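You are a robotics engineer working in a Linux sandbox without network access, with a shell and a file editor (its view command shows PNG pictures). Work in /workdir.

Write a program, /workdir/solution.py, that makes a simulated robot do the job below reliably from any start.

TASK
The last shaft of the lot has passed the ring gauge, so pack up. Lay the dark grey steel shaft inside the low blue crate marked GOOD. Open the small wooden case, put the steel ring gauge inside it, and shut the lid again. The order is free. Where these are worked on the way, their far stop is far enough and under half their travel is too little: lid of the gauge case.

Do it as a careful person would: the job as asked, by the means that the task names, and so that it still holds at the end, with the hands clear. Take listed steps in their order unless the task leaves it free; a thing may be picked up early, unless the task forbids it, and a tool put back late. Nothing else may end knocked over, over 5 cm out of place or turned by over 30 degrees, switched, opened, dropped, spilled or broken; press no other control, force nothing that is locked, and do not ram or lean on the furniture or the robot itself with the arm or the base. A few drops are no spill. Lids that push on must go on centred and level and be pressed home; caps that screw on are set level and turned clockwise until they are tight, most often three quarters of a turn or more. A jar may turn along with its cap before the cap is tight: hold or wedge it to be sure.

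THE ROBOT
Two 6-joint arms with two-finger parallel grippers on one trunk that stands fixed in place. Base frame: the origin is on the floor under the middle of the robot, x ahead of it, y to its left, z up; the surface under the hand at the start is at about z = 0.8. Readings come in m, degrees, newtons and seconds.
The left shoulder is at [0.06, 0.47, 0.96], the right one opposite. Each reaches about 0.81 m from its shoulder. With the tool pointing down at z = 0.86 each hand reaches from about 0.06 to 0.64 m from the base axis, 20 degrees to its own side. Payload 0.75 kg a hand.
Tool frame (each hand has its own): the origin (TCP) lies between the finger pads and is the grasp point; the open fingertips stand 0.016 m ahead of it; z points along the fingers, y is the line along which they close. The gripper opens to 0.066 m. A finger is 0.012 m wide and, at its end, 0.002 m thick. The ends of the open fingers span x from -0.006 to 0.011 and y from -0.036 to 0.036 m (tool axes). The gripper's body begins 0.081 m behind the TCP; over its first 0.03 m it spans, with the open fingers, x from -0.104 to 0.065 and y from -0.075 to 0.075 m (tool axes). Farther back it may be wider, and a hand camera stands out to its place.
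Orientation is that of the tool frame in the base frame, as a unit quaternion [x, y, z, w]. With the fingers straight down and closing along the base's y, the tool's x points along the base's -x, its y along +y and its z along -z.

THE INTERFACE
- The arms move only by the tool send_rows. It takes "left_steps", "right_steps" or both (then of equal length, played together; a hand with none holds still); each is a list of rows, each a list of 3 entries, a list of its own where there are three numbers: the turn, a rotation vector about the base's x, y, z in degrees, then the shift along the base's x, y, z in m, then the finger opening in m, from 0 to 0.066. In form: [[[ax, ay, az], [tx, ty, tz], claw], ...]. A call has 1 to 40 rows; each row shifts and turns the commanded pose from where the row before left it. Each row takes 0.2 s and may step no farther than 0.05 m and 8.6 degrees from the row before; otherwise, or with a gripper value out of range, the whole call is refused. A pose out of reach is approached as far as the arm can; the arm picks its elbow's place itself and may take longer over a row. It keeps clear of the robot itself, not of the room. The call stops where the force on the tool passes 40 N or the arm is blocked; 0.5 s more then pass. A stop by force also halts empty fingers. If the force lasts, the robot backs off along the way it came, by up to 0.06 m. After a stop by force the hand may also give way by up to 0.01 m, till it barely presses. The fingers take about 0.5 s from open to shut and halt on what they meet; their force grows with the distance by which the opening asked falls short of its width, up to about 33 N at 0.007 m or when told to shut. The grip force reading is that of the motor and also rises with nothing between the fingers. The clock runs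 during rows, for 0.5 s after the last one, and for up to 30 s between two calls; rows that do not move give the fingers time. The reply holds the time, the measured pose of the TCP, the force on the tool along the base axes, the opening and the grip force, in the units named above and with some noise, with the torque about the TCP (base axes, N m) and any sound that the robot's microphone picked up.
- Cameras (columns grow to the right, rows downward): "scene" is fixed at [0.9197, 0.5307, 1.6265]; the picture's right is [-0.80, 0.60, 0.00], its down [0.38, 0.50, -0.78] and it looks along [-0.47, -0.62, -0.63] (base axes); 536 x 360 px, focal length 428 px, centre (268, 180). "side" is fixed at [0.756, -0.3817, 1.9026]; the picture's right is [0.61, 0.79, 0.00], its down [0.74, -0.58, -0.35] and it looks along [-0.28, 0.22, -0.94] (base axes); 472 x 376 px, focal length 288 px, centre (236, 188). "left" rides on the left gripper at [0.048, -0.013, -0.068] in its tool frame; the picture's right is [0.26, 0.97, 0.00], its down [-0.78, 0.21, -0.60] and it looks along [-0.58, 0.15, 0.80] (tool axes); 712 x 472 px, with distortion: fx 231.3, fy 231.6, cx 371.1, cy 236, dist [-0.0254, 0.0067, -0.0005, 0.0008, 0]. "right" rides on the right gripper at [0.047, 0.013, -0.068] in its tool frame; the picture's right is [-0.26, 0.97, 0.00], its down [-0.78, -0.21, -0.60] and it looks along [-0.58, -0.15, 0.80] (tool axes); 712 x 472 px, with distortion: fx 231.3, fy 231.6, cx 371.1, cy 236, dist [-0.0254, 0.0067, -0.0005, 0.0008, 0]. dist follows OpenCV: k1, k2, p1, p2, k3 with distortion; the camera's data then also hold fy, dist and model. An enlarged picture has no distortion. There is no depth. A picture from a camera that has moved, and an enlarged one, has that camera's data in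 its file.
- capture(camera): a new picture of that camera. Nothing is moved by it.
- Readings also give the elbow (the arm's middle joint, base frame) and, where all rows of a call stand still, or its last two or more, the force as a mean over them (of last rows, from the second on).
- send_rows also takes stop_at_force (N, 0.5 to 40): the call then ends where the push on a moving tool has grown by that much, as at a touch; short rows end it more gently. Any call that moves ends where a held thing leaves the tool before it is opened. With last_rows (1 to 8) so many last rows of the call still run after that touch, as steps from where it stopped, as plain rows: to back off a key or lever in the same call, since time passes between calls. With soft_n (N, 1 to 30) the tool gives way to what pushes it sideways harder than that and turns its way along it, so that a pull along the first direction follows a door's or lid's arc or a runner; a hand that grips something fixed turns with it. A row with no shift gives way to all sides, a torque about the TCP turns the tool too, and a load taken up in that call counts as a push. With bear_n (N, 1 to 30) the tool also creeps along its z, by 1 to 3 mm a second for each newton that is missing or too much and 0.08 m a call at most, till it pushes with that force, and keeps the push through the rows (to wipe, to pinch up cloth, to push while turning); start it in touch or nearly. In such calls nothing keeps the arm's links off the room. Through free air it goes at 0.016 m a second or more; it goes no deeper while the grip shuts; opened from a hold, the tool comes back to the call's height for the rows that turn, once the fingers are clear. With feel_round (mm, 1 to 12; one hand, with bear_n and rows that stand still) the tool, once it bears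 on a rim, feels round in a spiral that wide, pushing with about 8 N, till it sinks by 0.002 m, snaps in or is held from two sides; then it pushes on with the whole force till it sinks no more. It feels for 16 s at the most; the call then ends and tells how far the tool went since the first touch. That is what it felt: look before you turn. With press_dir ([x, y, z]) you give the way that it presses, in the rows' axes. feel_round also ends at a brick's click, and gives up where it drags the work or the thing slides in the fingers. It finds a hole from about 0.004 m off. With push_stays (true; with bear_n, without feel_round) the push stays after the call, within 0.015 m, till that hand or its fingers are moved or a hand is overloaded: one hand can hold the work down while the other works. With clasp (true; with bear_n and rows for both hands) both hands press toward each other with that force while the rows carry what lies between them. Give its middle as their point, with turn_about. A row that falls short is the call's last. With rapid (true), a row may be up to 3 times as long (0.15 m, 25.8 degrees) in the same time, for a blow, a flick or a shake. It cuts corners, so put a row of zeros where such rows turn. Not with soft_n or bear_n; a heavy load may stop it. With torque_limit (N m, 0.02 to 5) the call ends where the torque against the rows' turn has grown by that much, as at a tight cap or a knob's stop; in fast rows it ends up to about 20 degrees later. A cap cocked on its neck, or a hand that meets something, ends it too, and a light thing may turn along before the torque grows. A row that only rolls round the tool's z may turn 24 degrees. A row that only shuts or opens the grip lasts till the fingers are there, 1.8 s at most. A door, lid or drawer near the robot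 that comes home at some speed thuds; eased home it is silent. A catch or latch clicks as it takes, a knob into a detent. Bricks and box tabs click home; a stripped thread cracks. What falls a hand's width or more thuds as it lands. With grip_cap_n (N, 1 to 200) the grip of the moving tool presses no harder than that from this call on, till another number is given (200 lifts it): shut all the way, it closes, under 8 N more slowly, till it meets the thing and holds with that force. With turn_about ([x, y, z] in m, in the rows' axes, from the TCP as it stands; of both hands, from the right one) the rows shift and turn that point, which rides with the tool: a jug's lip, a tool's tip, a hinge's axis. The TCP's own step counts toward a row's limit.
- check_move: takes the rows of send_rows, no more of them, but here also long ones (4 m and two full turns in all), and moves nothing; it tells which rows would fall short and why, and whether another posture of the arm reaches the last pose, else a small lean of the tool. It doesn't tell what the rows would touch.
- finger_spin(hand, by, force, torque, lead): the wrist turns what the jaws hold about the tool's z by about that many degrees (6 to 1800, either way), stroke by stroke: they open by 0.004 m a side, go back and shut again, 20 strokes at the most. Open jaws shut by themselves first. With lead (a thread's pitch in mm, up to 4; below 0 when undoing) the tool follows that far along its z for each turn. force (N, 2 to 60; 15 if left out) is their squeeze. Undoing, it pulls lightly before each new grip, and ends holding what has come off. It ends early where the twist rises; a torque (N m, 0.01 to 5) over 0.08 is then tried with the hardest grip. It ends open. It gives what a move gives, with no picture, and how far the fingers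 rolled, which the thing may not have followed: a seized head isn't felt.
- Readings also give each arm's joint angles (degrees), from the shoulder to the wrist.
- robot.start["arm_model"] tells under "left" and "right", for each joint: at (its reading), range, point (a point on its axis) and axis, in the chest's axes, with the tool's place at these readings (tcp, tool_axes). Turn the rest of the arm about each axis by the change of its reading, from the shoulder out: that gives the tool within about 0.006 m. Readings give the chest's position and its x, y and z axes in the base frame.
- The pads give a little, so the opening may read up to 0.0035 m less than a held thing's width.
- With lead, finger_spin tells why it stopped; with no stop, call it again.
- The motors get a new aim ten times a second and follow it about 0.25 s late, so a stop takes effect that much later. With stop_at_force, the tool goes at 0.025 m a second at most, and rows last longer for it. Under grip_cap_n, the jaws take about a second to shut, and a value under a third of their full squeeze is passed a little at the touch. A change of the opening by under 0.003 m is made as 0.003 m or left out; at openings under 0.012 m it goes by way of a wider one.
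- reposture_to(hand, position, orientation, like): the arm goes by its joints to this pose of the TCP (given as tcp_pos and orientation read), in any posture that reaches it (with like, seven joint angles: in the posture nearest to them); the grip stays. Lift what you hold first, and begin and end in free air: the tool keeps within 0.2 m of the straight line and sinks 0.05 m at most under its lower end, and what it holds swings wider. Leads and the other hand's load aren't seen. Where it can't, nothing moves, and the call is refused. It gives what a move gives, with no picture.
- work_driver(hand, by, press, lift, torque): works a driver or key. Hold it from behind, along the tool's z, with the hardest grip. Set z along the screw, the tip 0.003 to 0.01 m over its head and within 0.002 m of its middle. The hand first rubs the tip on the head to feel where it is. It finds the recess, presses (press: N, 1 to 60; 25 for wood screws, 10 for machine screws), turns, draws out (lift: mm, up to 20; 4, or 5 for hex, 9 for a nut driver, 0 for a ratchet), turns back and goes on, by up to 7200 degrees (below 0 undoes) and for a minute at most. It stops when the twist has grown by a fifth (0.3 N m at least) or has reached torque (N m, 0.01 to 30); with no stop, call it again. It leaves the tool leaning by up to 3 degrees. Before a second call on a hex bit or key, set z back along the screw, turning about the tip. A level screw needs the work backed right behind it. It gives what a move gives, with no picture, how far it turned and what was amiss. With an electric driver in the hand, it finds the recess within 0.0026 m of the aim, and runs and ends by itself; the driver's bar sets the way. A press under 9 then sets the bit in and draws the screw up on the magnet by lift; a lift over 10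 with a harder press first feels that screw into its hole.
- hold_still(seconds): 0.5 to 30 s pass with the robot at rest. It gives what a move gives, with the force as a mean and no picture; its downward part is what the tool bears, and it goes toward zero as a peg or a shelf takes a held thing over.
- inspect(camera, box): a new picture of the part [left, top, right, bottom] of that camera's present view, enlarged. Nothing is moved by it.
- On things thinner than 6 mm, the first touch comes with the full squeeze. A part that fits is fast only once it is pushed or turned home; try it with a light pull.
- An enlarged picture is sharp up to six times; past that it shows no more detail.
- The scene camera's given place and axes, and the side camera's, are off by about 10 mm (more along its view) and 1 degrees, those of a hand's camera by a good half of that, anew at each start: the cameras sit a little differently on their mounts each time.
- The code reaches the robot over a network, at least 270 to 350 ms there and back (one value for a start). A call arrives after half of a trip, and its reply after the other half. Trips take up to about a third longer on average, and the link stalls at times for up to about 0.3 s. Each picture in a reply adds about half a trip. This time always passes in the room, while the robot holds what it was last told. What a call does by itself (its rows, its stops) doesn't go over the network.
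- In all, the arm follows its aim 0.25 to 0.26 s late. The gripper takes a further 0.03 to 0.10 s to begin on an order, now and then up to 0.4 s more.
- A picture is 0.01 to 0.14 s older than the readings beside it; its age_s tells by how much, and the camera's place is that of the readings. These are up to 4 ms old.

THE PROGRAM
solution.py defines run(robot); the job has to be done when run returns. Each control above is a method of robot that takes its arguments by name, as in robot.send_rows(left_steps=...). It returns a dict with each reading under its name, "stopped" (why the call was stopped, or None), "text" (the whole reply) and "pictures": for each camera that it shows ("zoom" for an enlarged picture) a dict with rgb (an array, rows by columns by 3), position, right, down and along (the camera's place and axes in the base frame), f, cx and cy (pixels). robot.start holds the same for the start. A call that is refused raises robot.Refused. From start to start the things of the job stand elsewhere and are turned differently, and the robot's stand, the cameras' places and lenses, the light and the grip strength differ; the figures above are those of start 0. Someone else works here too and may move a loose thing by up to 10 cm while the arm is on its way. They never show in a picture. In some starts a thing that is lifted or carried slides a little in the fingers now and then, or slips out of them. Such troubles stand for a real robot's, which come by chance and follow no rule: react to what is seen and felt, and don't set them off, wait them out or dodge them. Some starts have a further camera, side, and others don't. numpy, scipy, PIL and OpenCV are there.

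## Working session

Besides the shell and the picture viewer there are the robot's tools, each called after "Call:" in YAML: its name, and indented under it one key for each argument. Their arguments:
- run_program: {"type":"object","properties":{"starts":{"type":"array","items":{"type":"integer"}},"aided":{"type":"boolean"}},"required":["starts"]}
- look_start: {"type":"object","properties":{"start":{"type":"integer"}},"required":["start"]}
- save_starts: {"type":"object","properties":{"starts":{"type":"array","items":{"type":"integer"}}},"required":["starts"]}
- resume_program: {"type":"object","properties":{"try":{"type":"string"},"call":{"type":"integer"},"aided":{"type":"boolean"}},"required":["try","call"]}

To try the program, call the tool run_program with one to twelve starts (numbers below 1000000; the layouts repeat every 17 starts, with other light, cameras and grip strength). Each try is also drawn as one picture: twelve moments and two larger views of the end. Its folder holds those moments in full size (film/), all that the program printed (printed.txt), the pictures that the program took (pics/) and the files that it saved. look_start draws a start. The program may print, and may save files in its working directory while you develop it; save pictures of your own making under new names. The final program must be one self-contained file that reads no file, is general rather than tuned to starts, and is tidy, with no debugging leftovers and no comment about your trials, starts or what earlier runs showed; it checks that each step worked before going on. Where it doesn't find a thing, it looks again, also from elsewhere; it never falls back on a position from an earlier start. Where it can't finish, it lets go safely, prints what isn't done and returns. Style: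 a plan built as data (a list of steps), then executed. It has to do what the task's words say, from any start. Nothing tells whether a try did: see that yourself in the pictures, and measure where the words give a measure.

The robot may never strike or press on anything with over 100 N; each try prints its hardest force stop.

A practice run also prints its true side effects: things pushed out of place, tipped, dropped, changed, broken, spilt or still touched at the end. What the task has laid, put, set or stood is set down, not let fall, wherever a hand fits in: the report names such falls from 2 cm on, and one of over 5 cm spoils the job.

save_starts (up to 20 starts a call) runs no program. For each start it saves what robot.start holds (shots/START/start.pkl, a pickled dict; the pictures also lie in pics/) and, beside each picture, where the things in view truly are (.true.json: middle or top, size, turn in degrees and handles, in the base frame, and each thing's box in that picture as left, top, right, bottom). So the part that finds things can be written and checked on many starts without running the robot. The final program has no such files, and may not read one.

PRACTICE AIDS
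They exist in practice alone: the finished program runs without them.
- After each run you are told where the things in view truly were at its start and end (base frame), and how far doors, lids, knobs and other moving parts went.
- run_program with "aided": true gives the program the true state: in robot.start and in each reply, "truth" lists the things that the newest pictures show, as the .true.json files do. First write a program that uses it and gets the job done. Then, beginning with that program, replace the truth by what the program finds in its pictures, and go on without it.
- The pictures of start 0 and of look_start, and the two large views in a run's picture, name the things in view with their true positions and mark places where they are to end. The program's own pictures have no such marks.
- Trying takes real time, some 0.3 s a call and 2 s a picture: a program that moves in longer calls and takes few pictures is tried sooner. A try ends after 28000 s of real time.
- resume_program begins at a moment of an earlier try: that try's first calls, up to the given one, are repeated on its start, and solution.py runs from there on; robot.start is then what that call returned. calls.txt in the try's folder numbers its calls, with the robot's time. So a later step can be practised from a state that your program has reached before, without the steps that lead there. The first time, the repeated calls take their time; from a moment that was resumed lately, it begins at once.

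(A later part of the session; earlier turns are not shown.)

```bash
cd /workdir; cat dev/l.sh; cat dev/tail.py; cat dev/inject.py; grep -n "" runs/028_start206/out.txt | sed -n 30,175p | cut -c1-190
```

```text
# l.sh rundir from to : the log, compact
sed -n "${2:-1},${3:-9999}p" $1/out.txt | cut -c1-170 | sed 's/  */ /g; s/\[ /[/g'


# ================= development only
import sys, pickle, os, traceback, time
np.set_printoptions(precision=1, suppress=True, linewidth=200)
TRUTH = {}; REC = None
NAMES = {"shaft": "dark steel shaft", "ring gauge": "10 mm GO ring gauge", "case": "wooden gauge case", "crate": "crate for good shafts"}
class Rec:
    def __init__(s, r):
        s.r, s.start, s.Refused, s.log, s.n, s.last = r, r.start, r.Refused, [], 0, r.start
        s.note(r.start)
    def note(s, rep):
        done = set()
        for t in rep.get("truth", []):
            old = TRUTH.setdefault(t["name"], {})
            if t["name"] in NAMES.values() and t["name"] not in done:
                done.add(t["name"]); b = np.array(t.get("centre") or t.get("top")); n = t["name"][-10:]
                side = next((k for k in ("left", "right") if k + "_tcp_pos" in rep and rep[k + "_opening"] < 0.033 and rep[k + "_grasp_force"] > 15 and "c" not in t["name"] and np.linalg.norm(b - rep[k + "_tcp_pos"]) < 0.06), None)
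                if side:
                    rel = Rotation.from_quat(rep[side + "_orientation"]).inv().apply(b - rep[side + "_tcp_pos"]) * 1000
                    if old.get("rel") is None or np.linalg.norm(rel - old["rel"]) > 3: print("   INHAND", n, rel, "at", b * 1000, t.get("foot_top_z"), "t", rep.get("time_s")); old["rel"] = rel
                    old["pos"] = b
                elif "time_s" in rep:
                    if old.get("pos") is not None and np.linalg.norm((b - old["pos"])[:2 if "crate" in t["name"] else 3]) > 0.004: print("   MOVED", n, old["pos"] * 1000, "->", b * 1000, "yaw", old.get("yaw"), t.get("yaw"), "t", rep.get("time_s")); old["pos"] = b
                    old.setdefault("pos", b); old["rel"] = None
            old.update(t)
    def __getattr__(s, name):
        def call(**kw):
            rep = getattr(s.r, name)(**kw); s.note(rep); s.log.append((name, kw, rep))
            if name != "capture":
                s.last = rep
                for l in rep["text"].split("\n"):
                    if "short" in l or "sound" in l: print("   !", l[:200])
            else: s.n += 1
            return rep
        return call
_follow, _measure, _grip, _run, _search, _cal, _send = Arm.follow, Scene.measure, Arm.grip, run, search, Arm.calibrate, Arm.send
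def lidtruth(s):
    t = TRUTH.get(NAMES["case"])
    return "case %s %s lid %s" % (np.array(t["centre"]) * 1000, t["yaw"], TRUTH.get("lid of the gauge case", {}).get("now")) if t and 0.024 < s.opening < 0.0295 and not s.load and s.claw == 0 else ""
def fa(a): return "[%.0f %.0f %.0f | %.0f %.0f %.0f]" % (*(a[:3] * 1000), *np.degrees(a[3:]))
_rows = Arm.rows_between
def rows_between(s, a, b):
    j = np.degrees(b)
    if j[4] < 5 or abs(j[3]) > 105 or abs(j[5]) > 168: print("   WRIST", s.side, j[3:])
    return _rows(s, a, b)
Arm.rows_between = rows_between
def follow(s, aims, **kw):
    try: return _follow(s, aims, **kw)
    finally:
        e = s.aim() - aims[-1]; e[3:] = wrapped(e[3:]); L = REC.last
        print("  t%.0f" % L["time_s"], "c%d" % len(REC.log), s.side[0], "->", fa(aims[-1]), "e", e[:3] * 1000, "F", np.round(L[s.side + "_contact_force"]).astype(int), "op %.1f" % (s.opening * 1000), "G" if kw else "", lidtruth(s), "STOP " + L["stopped"][:90] if L["stopped"] else "")
def grip(s, *a, **kw):
    r = _grip(s, *a, **kw); L = REC.last
    print("  grip", s.side[0], a, "op %.1f" % (s.opening * 1000), "gf", L[s.side + "_grasp_force"], "F", np.round(L[s.side + "_contact_force"]).astype(int), fa(s.aim()), "STOP " + L["stopped"][:90] if L["stopped"] else ""); return r
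def calibrate(s):
    return _cal(s)
def search(view, thing, *a, **kw):
    r = _search(view, thing, *a, **kw); print("  search", thing.name, "%.2f" % r[0], np.round(r[1][:2] * 1000), "%.0f %.0f" % tuple(np.degrees(r[1][2:4]))); return r
def describe(b, thing):
    out = "at %s yaw %.1f" % (b[:2] * 1000, np.degrees(b[2])) + (" lid %.1f" % np.degrees(b[3]) if thing is CASE else " z %.1f tilt %.1f" % (805 + 1000 * b[4], np.degrees(b[5])) if min(abs(b[4] - k) for k in (0, .006, .014)) > 2e-4 else "")
    t = TRUTH.get(NAMES.get(thing.name))
    if t:
        out += " off %s" % ((b[:2] - (t.get("centre") or t["top"])[:2]) * 1000)
        if thing is not RING: out += " %.1f" % np.degrees(wrapped(b[2] - np.radians(t["yaw"] - (0 if thing is SHAFT else 90)), 2 * np.pi if thing is CASE else np.pi))
        if " z " in out: out += " truez %.0f" % (1000 * t["centre"][2])
        if thing is CASE: out += " truelid %s" % TRUTH.get("lid of the gauge case", {}).get("now")
    return out
COUNT = {}
def measure(s, arm, view, thing, guess=None, *a, **kw):
    r = _measure(s, arm, view, thing, guess, *a, **kw); o = s.report["outline"]; n = REC.n
    COUNT[n] = k = COUNT.get(n, 0) + 1
    im = cv2.resize(view.lens["rgb"][..., ::-1], None, fx=2, fy=2, interpolation=cv2.INTER_CUBIC)
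    for u, v in o: cv2.circle(im, (int(round(2 * u + .5)), int(round(2 * v + .5))), 2, (255, 0, 255), -1)
    os.makedirs("ov", exist_ok=True); cv2.imwrite("ov/%02d_%d_%s.jpg" % (n, k, thing.name[:4]), im, [1, 80])
    print("M#%d_%d" % (n, k), arm.side[0], thing.name[:5], "stay" if guess is None else "free", "%.2f" % r[0], describe(r[1][thing], thing), "dz %.1f" % (1000 * (arm.hand(r[1].marginal(arm.errors)[0])[2, 3] - arm.hand()[2, 3])))
    return r
Arm.follow, Scene.measure, Arm.grip, Arm.calibrate = follow, measure, grip, calibrate
def run(robot):
    global REC
    class Tee:
        def __init__(s): s.f, s.o = open("out.txt", "w"), sys.stdout
        def write(s, x):
            s.f.write(x)
            if x.startswith(tuple(p.words + ":" for p in PLAN) + ("Not done",)): s.o.write(x + "\n")
        def flush(s): s.f.flush()
    sys.stdout = t = Tee(); REC = Rec(robot); t0 = time.process_time()
    try: _run(REC)
    except Exception: print(traceback.format_exc()); t.o.write("EXCEPTION\n")
    finally:
        print("cpu %.0f" % (time.process_time() - t0)); t.flush(); sys.stdout = t.o; pickle.dump((robot.start, REC.log), open("log.pkl", "wb"))


# ================= development only: emulated troubles
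import zlib
_run2, _find, _put = run, Job.find, Job.put
def run(robot):
    rng = np.random.default_rng(zlib.crc32(np.round(robot.start["pictures"]["scene"]["position"], 3).tobytes()) + SALT)
    todo = {k for k, p in ODDS.items() if rng.random() < p}
    if "noside" in todo: robot.start["pictures"].pop("side", None)
    state = {"budget": None}
    def put(s, arm, *a):
        key = "drop " + arm.load.thing.name[:4]
        if key in todo:
            todo.discard(key); state["budget"] = int(rng.integers(*ROWSPAN[arm.load.thing.name[:4]])); print("INJECT", key, "after", state["budget"], "rows")
        return _put(s, arm, *a)
    _close = Job.close_in
    def close_in(s, arm, thing, stations):
        key = ("move " if not arm.load else "shift ") + thing.name[:4]
        if key in todo:
            todo.discard(key); a = rng.uniform(0, 6.3); d = rng.uniform(0.03, 0.1); b = s.scene.belief
            ch = np.array([d * np.cos(a), d * np.sin(a), 0 if thing is RING else rng.uniform(-.4, .4) * (0.3 if thing is CRATE else 1), 0, 0, 0])
            b.mean[b.slots[thing]] += ch; print("INJECT", key, ch * 1000)
        return _close(s, arm, thing, stations)
    class Wrap:
        start, Refused = robot.start, robot.Refused
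        def capture(s, **kw): return robot.capture(**kw)
        def send_rows(s, **kw):
            key = next(k for k in kw if k.endswith("_steps")); rows = kw[key]
            if state["budget"] is not None and rows[0][2] == 0:
                if state["budget"] < len(rows):
                    z = [[0, 0, 0], [0, 0, 0]]; op = REC.last[key[:-5] + "opening"] + 0.006
                    rep = dict(robot.send_rows(**{key: rows[:state["budget"]] + [z + [0], z + [op], z + [op], z + [op], z + [0], z + [0], z + [0]]}))
                    state["budget"] = None; rep["stopped"] = "the held thing left the tool"; print("INJECT dropped at", rep[key[:-5] + "tcp_pos"]); return rep
                state["budget"] -= len(rows)
            return robot.send_rows(**kw)
    Job.put, Job.close_in = put, close_in
    _run2(Wrap())
30:lay the shaft in the crate: the shaft has been moved
31:  grip r (0.06420000000000001,) op 64.0 gf 0.1 F [-4 -3 -3] [310 -304 844 | 16 -0 30] 
32:  t49 c15 r -> [310 -304 894 | 16 -0 30] e [-0.3  2.3  2.5] F [  1   0 -13] op 64.0   
33:  t53 c16 r -> [275 -297 970 | 11 0 0] e [ 0.4 -3.9 -3.4] F [-10  -7  -7] op 64.0   
34:  grip r (0.066,) op 64.0 gf 0.1 F [-4 -4 -5] [276 -301 967 | 11 -0 -0] 
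35:M#7_1 r shaft free 0.47 at [ 256.4 -303.3] yaw 89.9 off [-133.6  -64.3] 74.9 dz -7.4
36:  search shaft 0.93 [ 392. -232.] 15 0
37:M#7_2 r shaft free 0.97 at [ 399.4 -228.9] yaw 15.4 off [ 9.4 10.1] 0.4 dz 3.3
38:route 9.6 right 30 0 crate
39:  t74 c19 r -> [556 -363 990 | 12 0 8] e [ 1.2  3.2 -3.6] F [-24  -4  -8] op 64.0   
40:M#8_1 r crate free 0.99 at [ 782.6 -314.6] yaw -0.0 off [2.6 5.4] -0.0 dz -2.8
41:  search crate 0.69 [ 785. -320.] 0 0
42:M#8_2 r crate free 0.99 at [ 783.  -316.2] yaw -0.1 off [3.  3.8] -0.1 dz -2.8
43:grasp 1.9 [ 0.  0. 30.]
44:  grip r (0.044,) op 44.2 gf 0.1 F [17  4  6] [559 -360 984 | 12 -0 6] 
45:  t82 c22 r -> [379 -235 844 | 15 0 30] e [-2.2  1.7  2.5] F [2 3 7] op 44.2   
46:M#9_1 r shaft stay 1.00 at [ 400.6 -227.2] yaw 15.9 off [10.6 11.8] 0.9 dz 0.9
47:  t84 c24 r -> [393 -229 818 | 16 0 30] e [-0.  -2.4  0.9] F [-11  -9   6] op 44.2   
48:M#10_1 r shaft stay 1.00 at [ 400.9 -227.1] yaw 15.8 off [10.9 11.9] 0.8 dz -0.4
49:  t86 c26 r -> [403 -226 817 | 16 0 30] e [1.7 1.  1.1] F [-8 -6  4] op 44.2   
50:  t88 c27 r -> [403 -226 799 | 16 0 30] e [1.8 1.7 4. ] F [-2 -1 10] op 44.2 G  
51:   INHAND teel shaft [14.9 -6.2  8.2] at [ 390. -239.  805.] [0.8, 0.81] t 90.1
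52:  grip r (0,) op 9.0 gf 32.9 F [-4 -2  3] [406 -225 803 | 16 0 31] 
53:  t92 c29 r -> [406 -225 833 | 16 0 31] e [-2.6 -0.2 -6.7] F [  0  -2 -12] op 9.0   
54:INJECT drop shaf after 32 rows
55:berth 8.3 [-26.7 -19.9  15.2] [-40.  30.  30.]
56:   INHAND teel shaft [15.5 -1.7 10.1] at [ 581. -333.  912.] [0.905, 0.919] t 97.6
57:  t98 c30 r -> [596 -335 915 | -40 30 30] e [-2.3 -2.  -4.4] F [-16  -4  -1] op 9.0   
58:M#11_1 r crate stay 0.98 at [ 782.7 -314. ] yaw 0.3 off [2.7 6. ] 0.3 dz -1.3
59:INJECT dropped at [0.7289, -0.3419, 0.93]
60:   MOVED teel shaft [ 581. -333.  912.] -> [ 726. -330.  819.] yaw -41.0 -40.0 t 103.8
61:  t104 c32 r -> [756 -334 845 | -40 30 30] e [-19.5   0.4  64.8] F [-2  0  3] op 0.0   STOP the held thing left the tool
62:lay the shaft in the crate: the shaft slipped out of the fingers
63:  grip r (0.024,) op 24.0 gf 0.1 F [8 2 1] [738 -334 913 | -39 30 30] 
64:  t107 c34 r -> [738 -334 963 | -39 30 30] e [ 1.   0.5 -6.1] F [ -4  -1 -10] op 24.0   
65:  t111 c35 r -> [610 -357 936 | 12 0 20] e [ 1.2 -0.1  4.5] F [10  1  7] op 24.0   
66:  grip r (0.066,) op 65.9 gf 0.1 F [6 2 0] [611 -357 940 | 12 1 20] 
67:M#12_1 r shaft free 0.99 at [ 728.3 -322.6] yaw -41.3 z 815.5 tilt 1.9 off [2.3 7.4] -1.3 truez 819 dz 0.3
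68:  search shaft 0.90 [ 722. -321.] -39 0
69:M#12_2 r shaft free 0.99 at [ 727.7 -320.4] yaw -41.2 z 815.4 tilt 1.9 off [1.7 9.6] -1.2 truez 819 dz 0.4
70:  search shaft 0.90 [ 722. -321.] -39 0
71:M#12_3 r shaft free 0.99 at [ 727.7 -320.4] yaw -41.2 z 815.4 tilt 1.9 off [1.7 9.6] -1.2 truez 819 dz 0.4
72:  search shaft 0.70 [ 804. -307.] -89 0
73:M#12_4 r shaft free 0.92 at [ 798.7 -291.4] yaw -86.7 z 885.0 tilt -1.7 off [72.7 38.6] -46.7 truez 819 dz 0.3
74:  search shaft 0.68 [ 696. -339.] -57 0
75:M#12_5 r shaft free 0.84 at [ 712.6 -333.6] yaw -52.0 z 836.9 tilt 14.0 off [-13.4  -3.6] -12.0 truez 819 dz 0.5
76:  search shaft 0.97 [ 868. -229.] 24 0
77:M#12_6 r shaft free 0.83 at [ 861.4 -237.2] yaw 29.9 z 855.5 tilt -21.4 off [135.4  92.8] 69.9 truez 819 dz 0.3
78:  t118 c38 r -> [639 -329 940 | 12 1 20] e [ 0.5 -0.   4.8] F [-25  -6  -6] op 65.9   
79:M#13_1 r shaft stay 0.99 at [ 725.5 -324.8] yaw -39.8 z 818.7 tilt 0.3 off [-0.5  5.2] 0.2 truez 819 dz 0.5
80:  t122 c40 r -> [585 -390 940 | 12 1 20] e [ 0.4 -0.4  1.8] F [23  4  2] op 65.9   
81:M#14_1 r shaft stay 0.99 at [ 724.9 -325.5] yaw -39.5 z 819.7 tilt -0.0 off [-1.1  4.5] 0.5 truez 819 dz -0.6
82:  t125 c42 r -> [559 -364 990 | 12 0 8] e [-1.4  2.  -0.4] F [-22  -5  -7] op 65.9   
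83:M#15_1 r crate free 0.99 at [ 781.1 -316.2] yaw 0.3 off [1.1 3.8] 0.3 dz 0.0
84:  search crate 0.67 [ 777. -311.] 0 0
85:M#15_2 r crate free 0.99 at [ 780.8 -315.2] yaw 0.4 off [0.8 4.8] 0.4 dz 0.0
86:route 26.1 right 35 0 crate
87:grasp 19.2 [ 0. 10. 35.]
88:  grip r (0.024,) op 24.0 gf 0.1 F [16  5  5] [559 -361 988 | 11 -0 8] 
89:  t155 c45 r -> [701 -314 856 | -39 10 35] e [-1.6  1.  -0.9] F [7 3 6] op 24.0   
90:M#16_1 r shaft stay 1.00 at [ 723.9 -326.1] yaw -39.3 z 820.1 tilt -0.3 off [-2.1  3.9] 0.7 truez 819 dz 1.0
91:  t158 c47 r -> [713 -296 855 | -39 9 36] e [-1.6 -1.6  0.4] F [-33 -14  -1] op 24.0   
92:M#17_1 r shaft stay 1.00 at [ 723.4 -326.3] yaw -39.4 z 820.1 tilt -0.3 off [-2.6  3.7] 0.6 truez 819 dz 0.7
93:  t160 c49 r -> [687 -328 855 | -39 9 36] e [-0.7 -2.5 -3.8] F [29 12 -3] op 24.0   
94:M#18_1 r shaft stay 1.00 at [ 723.2 -326.2] yaw -39.4 z 820.2 tilt -0.3 off [-2.8  3.8] 0.6 truez 819 dz -0.4
95:  t163 c51 r -> [715 -322 832 | -39 10 35] e [-1.1  0.5  3.9] F [-32 -11   1] op 24.0   
96:M#19_1 r shaft stay 1.00 at [ 723.1 -326.3] yaw -39.4 z 820.3 tilt -0.4 off [-2.9  3.7] 0.6 truez 819 dz 0.3
97:  t166 c53 r -> [726 -308 836 | -39 10 35] e [0.9 0.4 1.2] F [-34 -14   0] op 24.0   
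98:M#20_1 r shaft stay 1.00 at [ 722.9 -326.3] yaw -39.4 z 820.3 tilt -0.3 off [-3.1  3.7] 0.6 truez 819 dz 0.1
99:   MOVED teel shaft [ 726. -330.  819.] -> [ 725. -334.  819.] yaw -40.0 -40.0 t 168.3
100:  t168 c55 r -> [726 -328 834 | -39 10 35] e [ -1.9  -1.8 -10.1] F [-27  -8  -2] op 24.0   STOP stopped in row 3 (right hand): the force on the tool passed its limit at 40 N (the reading
101:lay the shaft in the crate: the right hand did not get there (stopped in row 3 (right hand): the force on the tool passed its limit at 40 N (the readings are from after the stop); the co
102:  grip r (0.044,) op 44.2 gf 0.0 F [22  8 -2] [726 -329 827 | -40 10 34] 
103:  t172 c57 r -> [726 -329 877 | -40 10 34] e [ 1.1  0.6 -0.9] F [-7 -2 -8] op 44.2   
104:  t175 c58 r -> [605 -288 936 | -18 0 20] e [ 0.5 -0.8  6.3] F [26  9  0] op 44.2   
105:  grip r (0.066,) op 65.9 gf 0.0 F [11  6  3] [605 -289 942 | -18 0 20] 
106:M#21_1 r shaft free 1.00 at [ 724.  -329.5] yaw -39.2 z 820.2 tilt -0.3 off [-1.   4.5] 0.8 truez 819 dz 0.0
107:  search shaft 0.87 [ 713. -318.] -39 0
108:M#21_2 r shaft free 0.88 at [ 707.8 -319.5] yaw -39.8 z 827.1 tilt 1.5 off [-17.2  14.5] 0.2 truez 819 dz -0.0
109:  search shaft 0.89 [ 723. -326.] -39 0
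110:M#21_3 r shaft free 1.00 at [ 724.2 -329.5] yaw -39.2 z 820.0 tilt -0.2 off [-0.8  4.5] 0.8 truez 819 dz 0.0
111:  search shaft 0.56 [ 633. -280.] -39 0
112:M#21_4 r shaft free 0.79 at [ 658.1 -291.7] yaw -39.4 z 859.0 tilt 0.9 off [-66.9  42.3] 0.6 truez 819 dz 0.2
113:  search shaft 0.62 [ 715. -336.] -45 0
114:M#21_5 r shaft free 0.77 at [ 708.  -336.3] yaw -47.2 z 864.1 tilt 21.7 off [-17.   -2.3] -7.2 truez 819 dz -0.1
115:  search shaft 0.99 [ 873. -378.] -29 0
116:M#21_6 r shaft free 0.94 at [ 875.6 -373.3] yaw -36.7 z 853.6 tilt -19.0 off [150.6 -39.3] 3.3 truez 819 dz 0.0
117:  t183 c61 r -> [631 -257 941 | -18 0 20] e [0.4 2.4 4.3] F [-29 -14  -7] op 65.9   
118:M#22_1 r shaft stay 1.00 at [ 722.4 -329.6] yaw -39.1 z 821.3 tilt -0.9 off [-2.6  4.4] 0.9 truez 819 dz 0.3
119:  t186 c63 r -> [579 -321 941 | -18 0 20] e [ 0.2 -2.2 -0.1] F [22 10  2] op 65.9   
120:M#23_1 r shaft stay 1.00 at [ 722.6 -329.8] yaw -39.1 z 820.9 tilt -0.6 off [-2.4  4.2] 0.9 truez 819 dz -0.6
121:  t190 c65 r -> [555 -364 990 | 12 0 8] e [-0.5  0.1  3.4] F [-19  -4  -7] op 65.9   
122:M#24_1 r crate free 0.99 at [ 778.9 -315.8] yaw 0.4 off [-1.1  4.2] 0.4 dz -0.4
123:  search crate 0.68 [ 774. -316.] 0 0
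124:M#24_2 r crate free 0.99 at [ 778.7 -315.7] yaw 0.4 off [-1.3  4.3] 0.4 dz -0.4
125:route 24.2 right 35 0 crate
126:grasp 17.6 [ 0. 10. 35.]
127:  grip r (0.024,) op 24.0 gf 0.1 F [18  4  7] [557 -363 992 | 12 0 8] 
128:  t221 c68 r -> [699 -319 857 | -39 10 34] e [-2.8  0.4 -0.9] F [8 2 6] op 24.0   
129:M#25_1 r shaft stay 1.00 at [ 722.  -330.1] yaw -39.2 z 820.7 tilt -0.8 off [-3.   3.9] 0.8 truez 819 dz 0.6
130:  t224 c70 r -> [710 -301 856 | -39 9 35] e [-0.2 -0.6 -1.4] F [-33 -13  -2] op 24.0   
131:M#26_1 r shaft stay 1.00 at [ 721.9 -330.4] yaw -39.3 z 820.4 tilt -0.7 off [-3.1  3.6] 0.7 truez 819 dz 0.3
132:  t227 c72 r -> [684 -334 856 | -39 9 35] e [-0.8 -1.  -5.2] F [28 12 -3] op 24.0   
133:M#27_1 r shaft stay 0.95 at [ 721.8 -330.4] yaw -39.3 z 820.2 tilt -0.7 off [-3.2  3.6] 0.7 truez 819 dz 0.0
134:  t230 c74 r -> [714 -327 832 | -39 10 34] e [-0.5  0.1  5.3] F [-30 -10   1] op 24.0   
135:M#28_1 r shaft stay 1.00 at [ 721.8 -330.3] yaw -39.3 z 820.4 tilt -0.7 off [-3.2  3.7] 0.7 truez 819 dz -0.3
136:  t232 c76 r -> [725 -313 837 | -39 11 35] e [-1.6  1.3 -0.4] F [-34 -12   0] op 24.0   
137:M#29_1 r shaft stay 1.00 at [ 721.8 -330.4] yaw -39.3 z 820.2 tilt -0.7 off [-3.2  3.6] 0.7 truez 819 dz 0.3
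138:   MOVED teel shaft [ 725. -334.  819.] -> [ 704. -362.  819.] yaw -40.0 -44.0 t 234.8
139:  t235 c78 r -> [704 -339 837 | -39 11 35] e [ 0.1 -1.2 -4.7] F [28 10 -6] op 24.0   
140:M#30_1 r shaft stay 0.00 at [ 721.8 -330.4] yaw -39.3 z 820.2 tilt -0.7 off [17.8 31.6] 4.7 truez 819 dz -0.1
141:M#30_2 r shaft free 0.00 at [ 721.8 -330.4] yaw -39.3 z 820.2 tilt -0.7 off [17.8 31.6] 4.7 truez 819 dz -0.1
142:  search shaft 0.37 [ 656. -314.] -45 0
143:M#30_3 r shaft free 0.99 at [ 670.1 -327.5] yaw -44.3 z 821.7 tilt -2.7 off [-33.9  34.5] -0.3 truez 819 dz -0.3
144:lay the shaft in the crate: the shaft has been moved
145:  grip r (0.044,) op 43.8 gf 0.1 F [-5 -2 -3] [701 -340 833 | -39 10 35] 
146:  t239 c81 r -> [701 -340 883 | -39 10 35] e [0.4 0.2 0.2] F [-5 -2 -8] op 43.8   
147:  t243 c82 r -> [588 -303 952 | -17 0 16] e [2.5 1.1 4.6] F [25  8  2] op 43.8   
148:  grip r (0.066,) op 65.9 gf 0.1 F [19  7  5] [591 -303 956 | -17 0 16] 
149:M#31_1 r shaft free 0.79 at [ 668.5 -329.4] yaw -43.2 z 830.8 tilt -1.3 off [-35.5  32.6] 0.8 truez 819 dz -0.5
150:  search shaft 0.82 [ 676. -332.] -43 0
151:M#31_2 r shaft free 0.80 at [ 668.9 -329.9] yaw -43.3 z 830.9 tilt -1.2 off [-35.1  32.1] 0.7 truez 819 dz -0.4
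152:  search shaft 0.77 [ 692. -346.] -44 0
153:M#31_3 r shaft free 0.99 at [ 702.9 -355.4] yaw -43.6 z 817.1 tilt -0.3 off [-1.1  6.6] 0.4 truez 819 dz -0.1
154:  search shaft 0.49 [ 668. -350.] -44 0
155:M#31_4 r shaft free 0.86 at [ 690.6 -355.6] yaw -43.2 z 846.7 tilt -1.4 off [-13.4   6.4] 0.8 truez 819 dz 1.3
156:  search shaft 0.58 [ 688. -358.] -50 0
157:M#31_5 r shaft free 0.71 at [ 680.8 -360.5] yaw -52.4 z 875.8 tilt 26.3 off [-23.2   1.5] -8.4 truez 819 dz -1.1
158:  search shaft 0.91 [ 674. -344.] -37 0
159:M#31_6 r shaft free 0.99 at [ 694.  -350.2] yaw -40.7 z 826.8 tilt -9.1 off [-10.   11.8] 3.3 truez 819 dz 1.0
160:  t250 c85 r -> [620 -270 956 | -17 0 16] e [-2.8 -0.6  1.9] F [-30 -14  -9] op 65.9   
161:M#32_1 r shaft stay 0.98 at [ 701.3 -355.3] yaw -43.5 z 818.5 tilt -0.9 off [-2.7  6.7] 0.5 truez 819 dz -0.1
162:  t254 c87 r -> [561 -333 956 | -17 0 16] e [3.3 0.9 1.4] F [23  8  3] op 65.9   
163:M#33_1 r shaft stay 0.89 at [ 701.  -355.3] yaw -43.4 z 818.0 tilt -0.8 off [-3.   6.7] 0.6 truez 819 dz -0.8
164:  t257 c89 r -> [554 -362 990 | 12 0 8] e [0.6 0.9 1.1] F [-15  -2  -6] op 65.9   
165:M#34_1 r crate free 0.99 at [ 775.9 -311.3] yaw 0.6 off [-4.1  8.7] 0.6 dz 0.2
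166:  search crate 0.67 [ 772. -313.] 1 0
167:M#34_2 r crate free 0.99 at [ 775.7 -311.2] yaw 0.6 off [-4.3  8.8] 0.6 dz 0.2
168:route 24.2 right 35 0.02 crate
169:grasp 17.0 [ 0.  5. 35.]
170:  grip r (0.024,) op 24.0 gf 0.1 F [-3 -1 -3] [555 -362 992 | 12 0 8] 
171:  t287 c92 r -> [696 -354 855 | -43 5 34] e [-6.   2.4 -8.2] F [14  5  4] op 24.0   
172:  t288 c93 r -> [696 -354 855 | -43 5 34] e [ 0.3 -1.8  4.8] F [-28  -9  -1] op 24.0   
173:M#35_1 r shaft stay 1.00 at [ 701.2 -356. ] yaw -43.6 off [-2.8  6. ] 0.4 dz 0.1
174:  t291 c95 r -> [710 -341 860 | -43 5 35] e [1.9 1.3 1.2] F [-36 -13  -2] op 24.0   
175:M#36_1 r shaft stay 1.00 at [ 701.1 -356.2] yaw -43.8 z 818.5 tilt -0.7 off [-2.9  5.8] 0.2 truez 819 dz 0.2
```

```bash
cd /workdir; for r in 207 212; do echo == $r; n=$(grep -n "INJECT dropped" runs/028_start$r/out.txt | tail -1 | cut -d: -f1); bash dev/l.sh runs/028_start$r $n $((n+75)) | grep -v "search\|free"; done; ls runs/028_start207; cat runs/028_start207/printed.txt | tail
```

```text
== 207
INJECT dropped at [0.3723, 0.1791, 0.9908]
 MOVED ring gauge [532. -18. 824.] -> [351. 182. 811.] yaw -58.0 -22.0 t 449.0
 t449 c154 l -> [362 195 960 | -12 0 0] e [14.3 -15.7 13.3] F [13 -14 2] op 0.0 STOP the held thing left the tool
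put the ring gauge in the case: the ring gauge slipped out of the fingers
 grip l (0.044,) op 43.6 gf 0.1 F [6 -7 -2] [376 180 980 | -14 -0 4] 
 t452 c156 l -> [376 180 1030 | -14 -0 4] e [-0.4 0.5 7. ] F [0 2 -9] op 43.6 
 t456 c157 l -> [388 166 930 | -43 0 0] e [-0.1 -0.6 0.1] F [4 -2 6] op 43.6 
 grip l (0.066,) op 65.7 gf 0.1 F [-5 3 -3] [387 165 930 | -43 -0 0] 
 t460 c160 l -> [396 197 930 | -43 -0 0] e [0.3 -0.5 -0.4] F [15 -13 1] op 65.7 
M#52_1 l ring stay 1.00 at [360. 184.] yaw -13.8 z 808.1 tilt -0.0 off [9. 2.] truez 811 dz -0.3
 t463 c162 l -> [380 134 930 | -43 -0 0] e [0.9 0.5 -0.6] F [-14 15 -4] op 65.7 
M#53_1 l ring stay 1.00 at [360.2 184.3] yaw -13.8 z 808.0 tilt 0.0 off [9.2 2.3] truez 811 dz 0.2
 t467 c164 l -> [363 195 960 | -12 0 0] e [-0.9 -0.4 0.8] F [12 -12 2] op 65.7 
route 2.4 left -10 0 case
grasp 2.1 [210. 0. -10.]
 grip l (0.044,) op 43.6 gf 0.0 F [1 -1 0] [362 195 961 | -11 0 0] 
 t482 c167 l -> [353 182 852 | 196 0 -10] e [-0.1 -1. 1.1] F [2 -3 7] op 43.6 
M#55_1 l ring stay 1.00 at [359. 184.] yaw -13.8 z 808.5 tilt -0.0 off [8. 2.] truez 811 dz 0.2
 t484 c169 l -> [360 203 854 | -163 -0 -10] e [1. 1.3 -0.4] F [11 -13 -3] op 43.6 
M#56_1 l ring stay 1.00 at [358.9 183.7] yaw -13.8 z 808.7 tilt -0.0 off [7.9 1.7] truez 811 dz -0.1
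 t486 c171 l -> [350 160 854 | -163 -0 -10] e [-2.8 -0.9 -1.6] F [-9 13 -1] op 43.6 
M#57_1 l ring stay 1.00 at [359.1 183.8] yaw -13.8 z 808.8 tilt -0.0 off [8.1 1.8] truez 811 dz 0.4
 t489 c173 l -> [357 183 824 | 196 0 -10] e [0.3 0.7 -0.2] F [1 -3 6] op 43.6 
M#58_1 l ring stay 0.89 at [359.1 183.6] yaw -13.8 z 808.8 tilt -0.0 off [8.1 1.6] truez 811 dz -0.2
 t491 c175 l -> [362 203 823 | -164 0 -10] e [-1.2 0.3 0.2] F [9 -12 -4] op 43.6 
M#59_1 l ring stay 0.00 at [359.1 183.6] yaw -13.8 z 808.8 tilt -0.0 off [8.1 1.6] truez 811 dz 0.1
 t493 c177 l -> [354 167 823 | -164 0 -10] e [-0.2 0.9 -0.4] F [-8 12 2] op 43.6 
M#60_1 l ring stay 1.00 at [359.1 183.7] yaw -13.8 z 808.8 tilt -0.0 off [8.1 1.7] truez 811 dz 0.3
 t495 c179 l -> [360 184 821 | 196 0 -10] e [-0.8 -1.1 -1.1] F [10 -13 -4] op 43.6 
 t497 c180 l -> [360 184 803 | 196 0 -10] e [0.3 0.2 3. ] F [1 -3 8] op 43.6 G 
 INHAND ring gauge [0.9 2.9 11.8] at [350. 183. 811.] [0.806, 0.816] t 498.7
 grip l (0,) op 30.7 gf 33.2 F [-5 6 1] [359 185 806 | -164 1 -10] 
 t500 c182 l -> [359 185 836 | -164 1 -10] e [-0.3 1.3 -4.3] F [0 2 -10] op 30.7 
 INHAND ring gauge [4.5 -4. 12.4] at [354. 191. 966.] [0.958, 0.975] t 509.2
 t509 c183 l -> [362 195 960 | -12 0 0] e [1.8 -1.6 1.3] F [15 -14 2] op 30.7 
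M#61_1 l case stay 1.00 at [371.8 193. ] yaw 199.4 lid 107.7 off [8.8 3. ] 0.4 truelid 105.0 dz -1.3
berth 0.3 [7.1 0. 6.1] [0. 0. -10.]
 INHAND ring gauge [0.6 3.5 12. ] at [355. 188. 857.] [0.852, 0.863] t 518.6
 t519 c185 l -> [365 191 851 | 199 0 -10] e [-1.6 0.2 -0.2] F [3 -3 6] op 30.4 
M#62_1 l case stay 0.95 at [372.7 193.3] yaw 199.5 lid 106.9 off [9.7 3.3] 0.5 truelid 105.0 dz 0.5
 t521 c187 l -> [366 191 836 | 200 0 -10] e [-0.6 -1. -0.1] F [2 -2 6] op 30.4 
 t523 c188 l -> [366 191 821 | 200 0 -10] e [0.6 0.9 -0.8] F [-2 1 3] op 30.4 
 t524 c189 l -> [366 191 803 | 200 0 -10] e [-0. -1. 2.5] F [5 -5 10] op 30.4 G 
 t526 c190 l -> [366 191 799 | 200 0 -10] e [1.4 -1.7 6.2] F [-1 -2 17] op 30.4 G 
 grip l (0.044,) op 43.9 gf 0.0 F [1 -3 4] [368 188 805 | -161 1 -10] 
 t529 c192 l -> [368 188 855 | -161 1 -10] e [-4.1 4.2 -8. ] F [-2 1 -10] op 44.2 
 t536 c193 l -> [382 175 930 | -43 0 0] e [1.5 -0.7 -1.1] F [14 -15 1] op 44.2 
 grip l (0.066,) op 66.0 gf 0.1 F [8 -8 2] [383 174 929 | -42 0 -1] 
M#63_1 l ring stay 1.00 at [367.7 189.4] yaw -160.4 off [9.7 2.4] dz 0.4
 t542 c196 l -> [363 195 960 | -12 0 0] e [0.1 -1.2 1.4] F [13 -12 2] op 66.0 
M#64_1 l case stay 0.99 at [372.2 193.5] yaw 199.5 lid 107.1 off [10.2 1.5] 1.5 truelid 105.0 dz -0.9
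STEP shut the case
 t544 c198 l -> [362 196 960 | -12 0 0] e [0.4 0.5 -0.9] F [13 -14 3] op 66.0 
M#65_1 l case stay 0.98 at [372.1 193.6] yaw 199.5 lid 107.2 off [10.1 1.6] 1.5 truelid 105.0 dz -0.1
swing 0.9 left [107.2 2. ] [0. 0. -22.]
 grip l (0.066,) op 66.0 gf 0.0 F [5 -6 1] [363 196 959 | -12 0 0] 
 t554 c201 l -> [454 223 959 | 199 0 20] e [-0.9 0.3 -2.6] F [-12 7 -3] op 66.0 
== 212
INJECT dropped at [0.3823, 0.1537, 0.9895]
 MOVED ring gauge [408. -87. 825.] -> [368. 112. 811.] yaw -106.0 -154.0 t 366.4
 t366 c133 l -> [378 169 960 | -108 0 0] e [3.9 -18.6 11. ] F [14 -14 3] op 0.0 STOP the held thing left the tool
put the ring gauge in the case: the ring gauge slipped out of the fingers
 grip l (0.044,) op 43.9 gf 0.0 F [6 -6 -3] [382 151 978 | -104 0 4] 
 t370 c135 l -> [382 151 1028 | -104 0 4] e [0.8 0.7 9.2] F [-11 10 -10] op 43.9 
 t375 c136 l -> [395 139 930 | -45 0 0] e [0.4 -1. -1.1] F [4 -4 7] op 43.9 
 grip l (0.066,) op 65.7 gf 0.0 F [2 -2 0] [395 138 929 | -45 0 -0] 
 t383 c139 l -> [330 423 1000 | 0 0 0] e [-1.9 1. 6.1] F [11 -3 2] op 65.7 
 t390 c141 l -> [352 80 930 | 8 0 0] e [-0.7 -1.4 -6. ] F [4 -4 8] op 65.7 
 t393 c143 l -> [380 71 924 | 8 0 -1] e [2.5 1. -0.2] F [-17 20 -6] op 65.7 
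M#43_1 l ring stay 1.00 at [368.6 110.6] yaw -104.5 z 813.4 tilt -0.0 off [0.6 -1.4] truez 811 dz -0.0
 t396 c145 l -> [322 86 924 | 8 0 -1] e [-0.6 -2.2 0.5] F [13 -18 1] op 65.7 
M#44_1 l ring stay 1.00 at [368.5 110.7] yaw -104.5 z 813.0 tilt -0.0 off [0.5 -1.3] truez 811 dz 0.3
 t403 c147 l -> [379 169 960 | -108 0 0] e [1.3 -0.6 2. ] F [13 -13 1] op 65.7 
route 2.3 left 0 0 case
grasp 1.1 [0. 0. 0.]
 grip l (0.044,) op 43.9 gf 0.1 F [-2 4 -3] [379 171 961 | -108 -1 -0] 
 t414 c150 l -> [368 112 858 | -104 0 -0] e [-1.2 0.2 -2.1] F [4 -4 6] op 43.9 
M#46_1 l ring stay 1.00 at [368.4 112. ] yaw -104.5 z 812.3 tilt -0.0 off [0.4 -0. ] truez 811 dz 0.4
 t416 c152 l -> [386 108 856 | -105 -0 0] e [1. 1.5 -1. ] F [-14 15 -1] op 43.9 
M#47_1 l ring stay 1.00 at [368.4 111.9] yaw -104.5 z 812.1 tilt -0.0 off [0.4 -0.1] truez 811 dz 0.1
 t418 c154 l -> [350 117 856 | -105 -0 0] e [-1. -1.3 0.6] F [14 -16 0] op 43.9 
M#48_1 l ring stay 0.97 at [368.5 111.9] yaw -104.5 z 812.2 tilt -0.0 off [0.5 -0.1] truez 811 dz -0.1
 t420 c156 l -> [368 112 827 | -104 0 -0] e [-1.2 2.1 0.4] F [-12 12 2] op 43.9 
M#49_1 l ring stay 1.00 at [368.2 111.8] yaw -104.5 z 811.8 tilt -0.0 off [0.2 -0.2] truez 811 dz 0.3
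 t422 c158 l -> [382 111 828 | -104 -0 0] e [0.5 0.5 -0.5] F [-13 14 0] op 43.9 
M#50_1 l ring stay 1.00 at [368.1 111.9] yaw -104.5 z 811.8 tilt -0.0 off [0.1 -0.1] truez 811 dz 0.2
 t425 c160 l -> [353 118 828 | -104 -0 0] e [-0.6 -1.8 -0.1] F [14 -14 -3] op 43.9 
M#51_1 l ring stay 1.00 at [368. 111.9] yaw -104.5 z 811.7 tilt -0.0 off [-0. -0.1] truez 811 dz -0.3
 t427 c162 l -> [368 112 821 | -104 0 -0] e [-0.8 0.8 -1.2] F [-13 15 0] op 43.9 
 t429 c163 l -> [368 112 803 | -104 0 -0] e [1. -0.2 1.3] F [4 -5 9] op 43.9 G 
 t430 c164 l -> [368 112 799 | -104 0 -0] e [1.1 -0.5 5.2] F [6 -7 15] op 44.1 G 
 INHAND ring gauge [1.8 0.1 11.1] at [370. 112. 811.] [0.806, 0.816] t 431.3
 grip l (0,) op 30.6 gf 33.1 F [-2 3 3] [369 111 804 | -105 0 0] 
 MOVED gauge case [363. 129. 811.] -> [367. 130. 810.] yaw -16.0 -16.0 t 432.7
 t433 c166 l -> [369 111 834 | -105 0 0] e [-1.3 1.3 -6.9] F [-3 3 -9] op 30.6 
 t436 c167 l -> [377 171 960 | -108 0 0] e [-0.4 -0.2 2.4] F [14 -15 3] op 30.2 
M#52_1 l case stay 1.00 at [366.2 133.2] yaw 252.7 lid 103.7 off [-0.8 3.2] -1.3 truelid 105.0 dz 0.1
berth 1.2 [7.1 0. 6.1] [0. 0. -10.]
 t440 c169 l -> [364 126 851 | 253 0 -10] e [-2.1 -1.2 -0.4] F [3 -4 6] op 30.2 
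M#53_1 l case stay 0.99 at [366.1 131.9] yaw 252.7 lid 104.0 off [-0.9 1.9] -1.3 truelid 105.0 dz 0.4
 t443 c171 l -> [364 125 836 | 253 0 -10] e [-0.6 -0.7 -0. ] F [3 -4 5] op 30.2 
 t444 c172 l -> [364 125 821 | 253 0 -10] e [1.8 1.8 -1.1] F [3 -5 4] op 30.2 
 t446 c173 l -> [364 125 803 | 253 0 -10] e [-0.2 -0.8 4.1] F [4 -4 9] op 30.2 G 
 grip l (0.044,) op 44.3 gf 0.2 F [-2 2 0] [364 124 807 | -107 0 -10] 
 t449 c175 l -> [364 124 857 | -107 0 -10] e [-0.3 0.3 -3.9] F [-3 2 -10] op 44.3 
 t454 c176 l -> [376 109 930 | -49 0 0] e [1.1 1.2 0.8] F [14 -16 2] op 44.3 
 grip l (0.066,) op 65.9 gf 0.0 F [1 0 -3] [377 110 931 | -48 0 -0] 
M#54_1 l ring stay 1.00 at [365.5 125.4] yaw -107.4 off [-0.5 0.4] dz 0.2
 t460 c179 l -> [378 170 960 | -108 0 0] e [0.3 -1.6 2.5] F [14 -13 3] op 65.9 
M#55_1 l case stay 1.00 at [366. 132.5] yaw 252.8 lid 103.9 off [-1. 2.5] -1.2 truelid 105.0 dz -1.0
STEP shut the case
calls.txt
film
film.png
log.pkl
out.txt
ov
pics
printed.txt
solution.py
lay the shaft in the crate: the shaft has been moved
lay the shaft in the crate: the crate has been moved
lay the shaft in the crate: the shaft slipped out of the fingers
lay the shaft in the crate: the shaft is out of reach
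lay the shaft in the crate: the shaft is out of reach
lay the shaft in the crate: the shaft has been moved
put the ring gauge in the case: the ring gauge slipped out of the fingers
```

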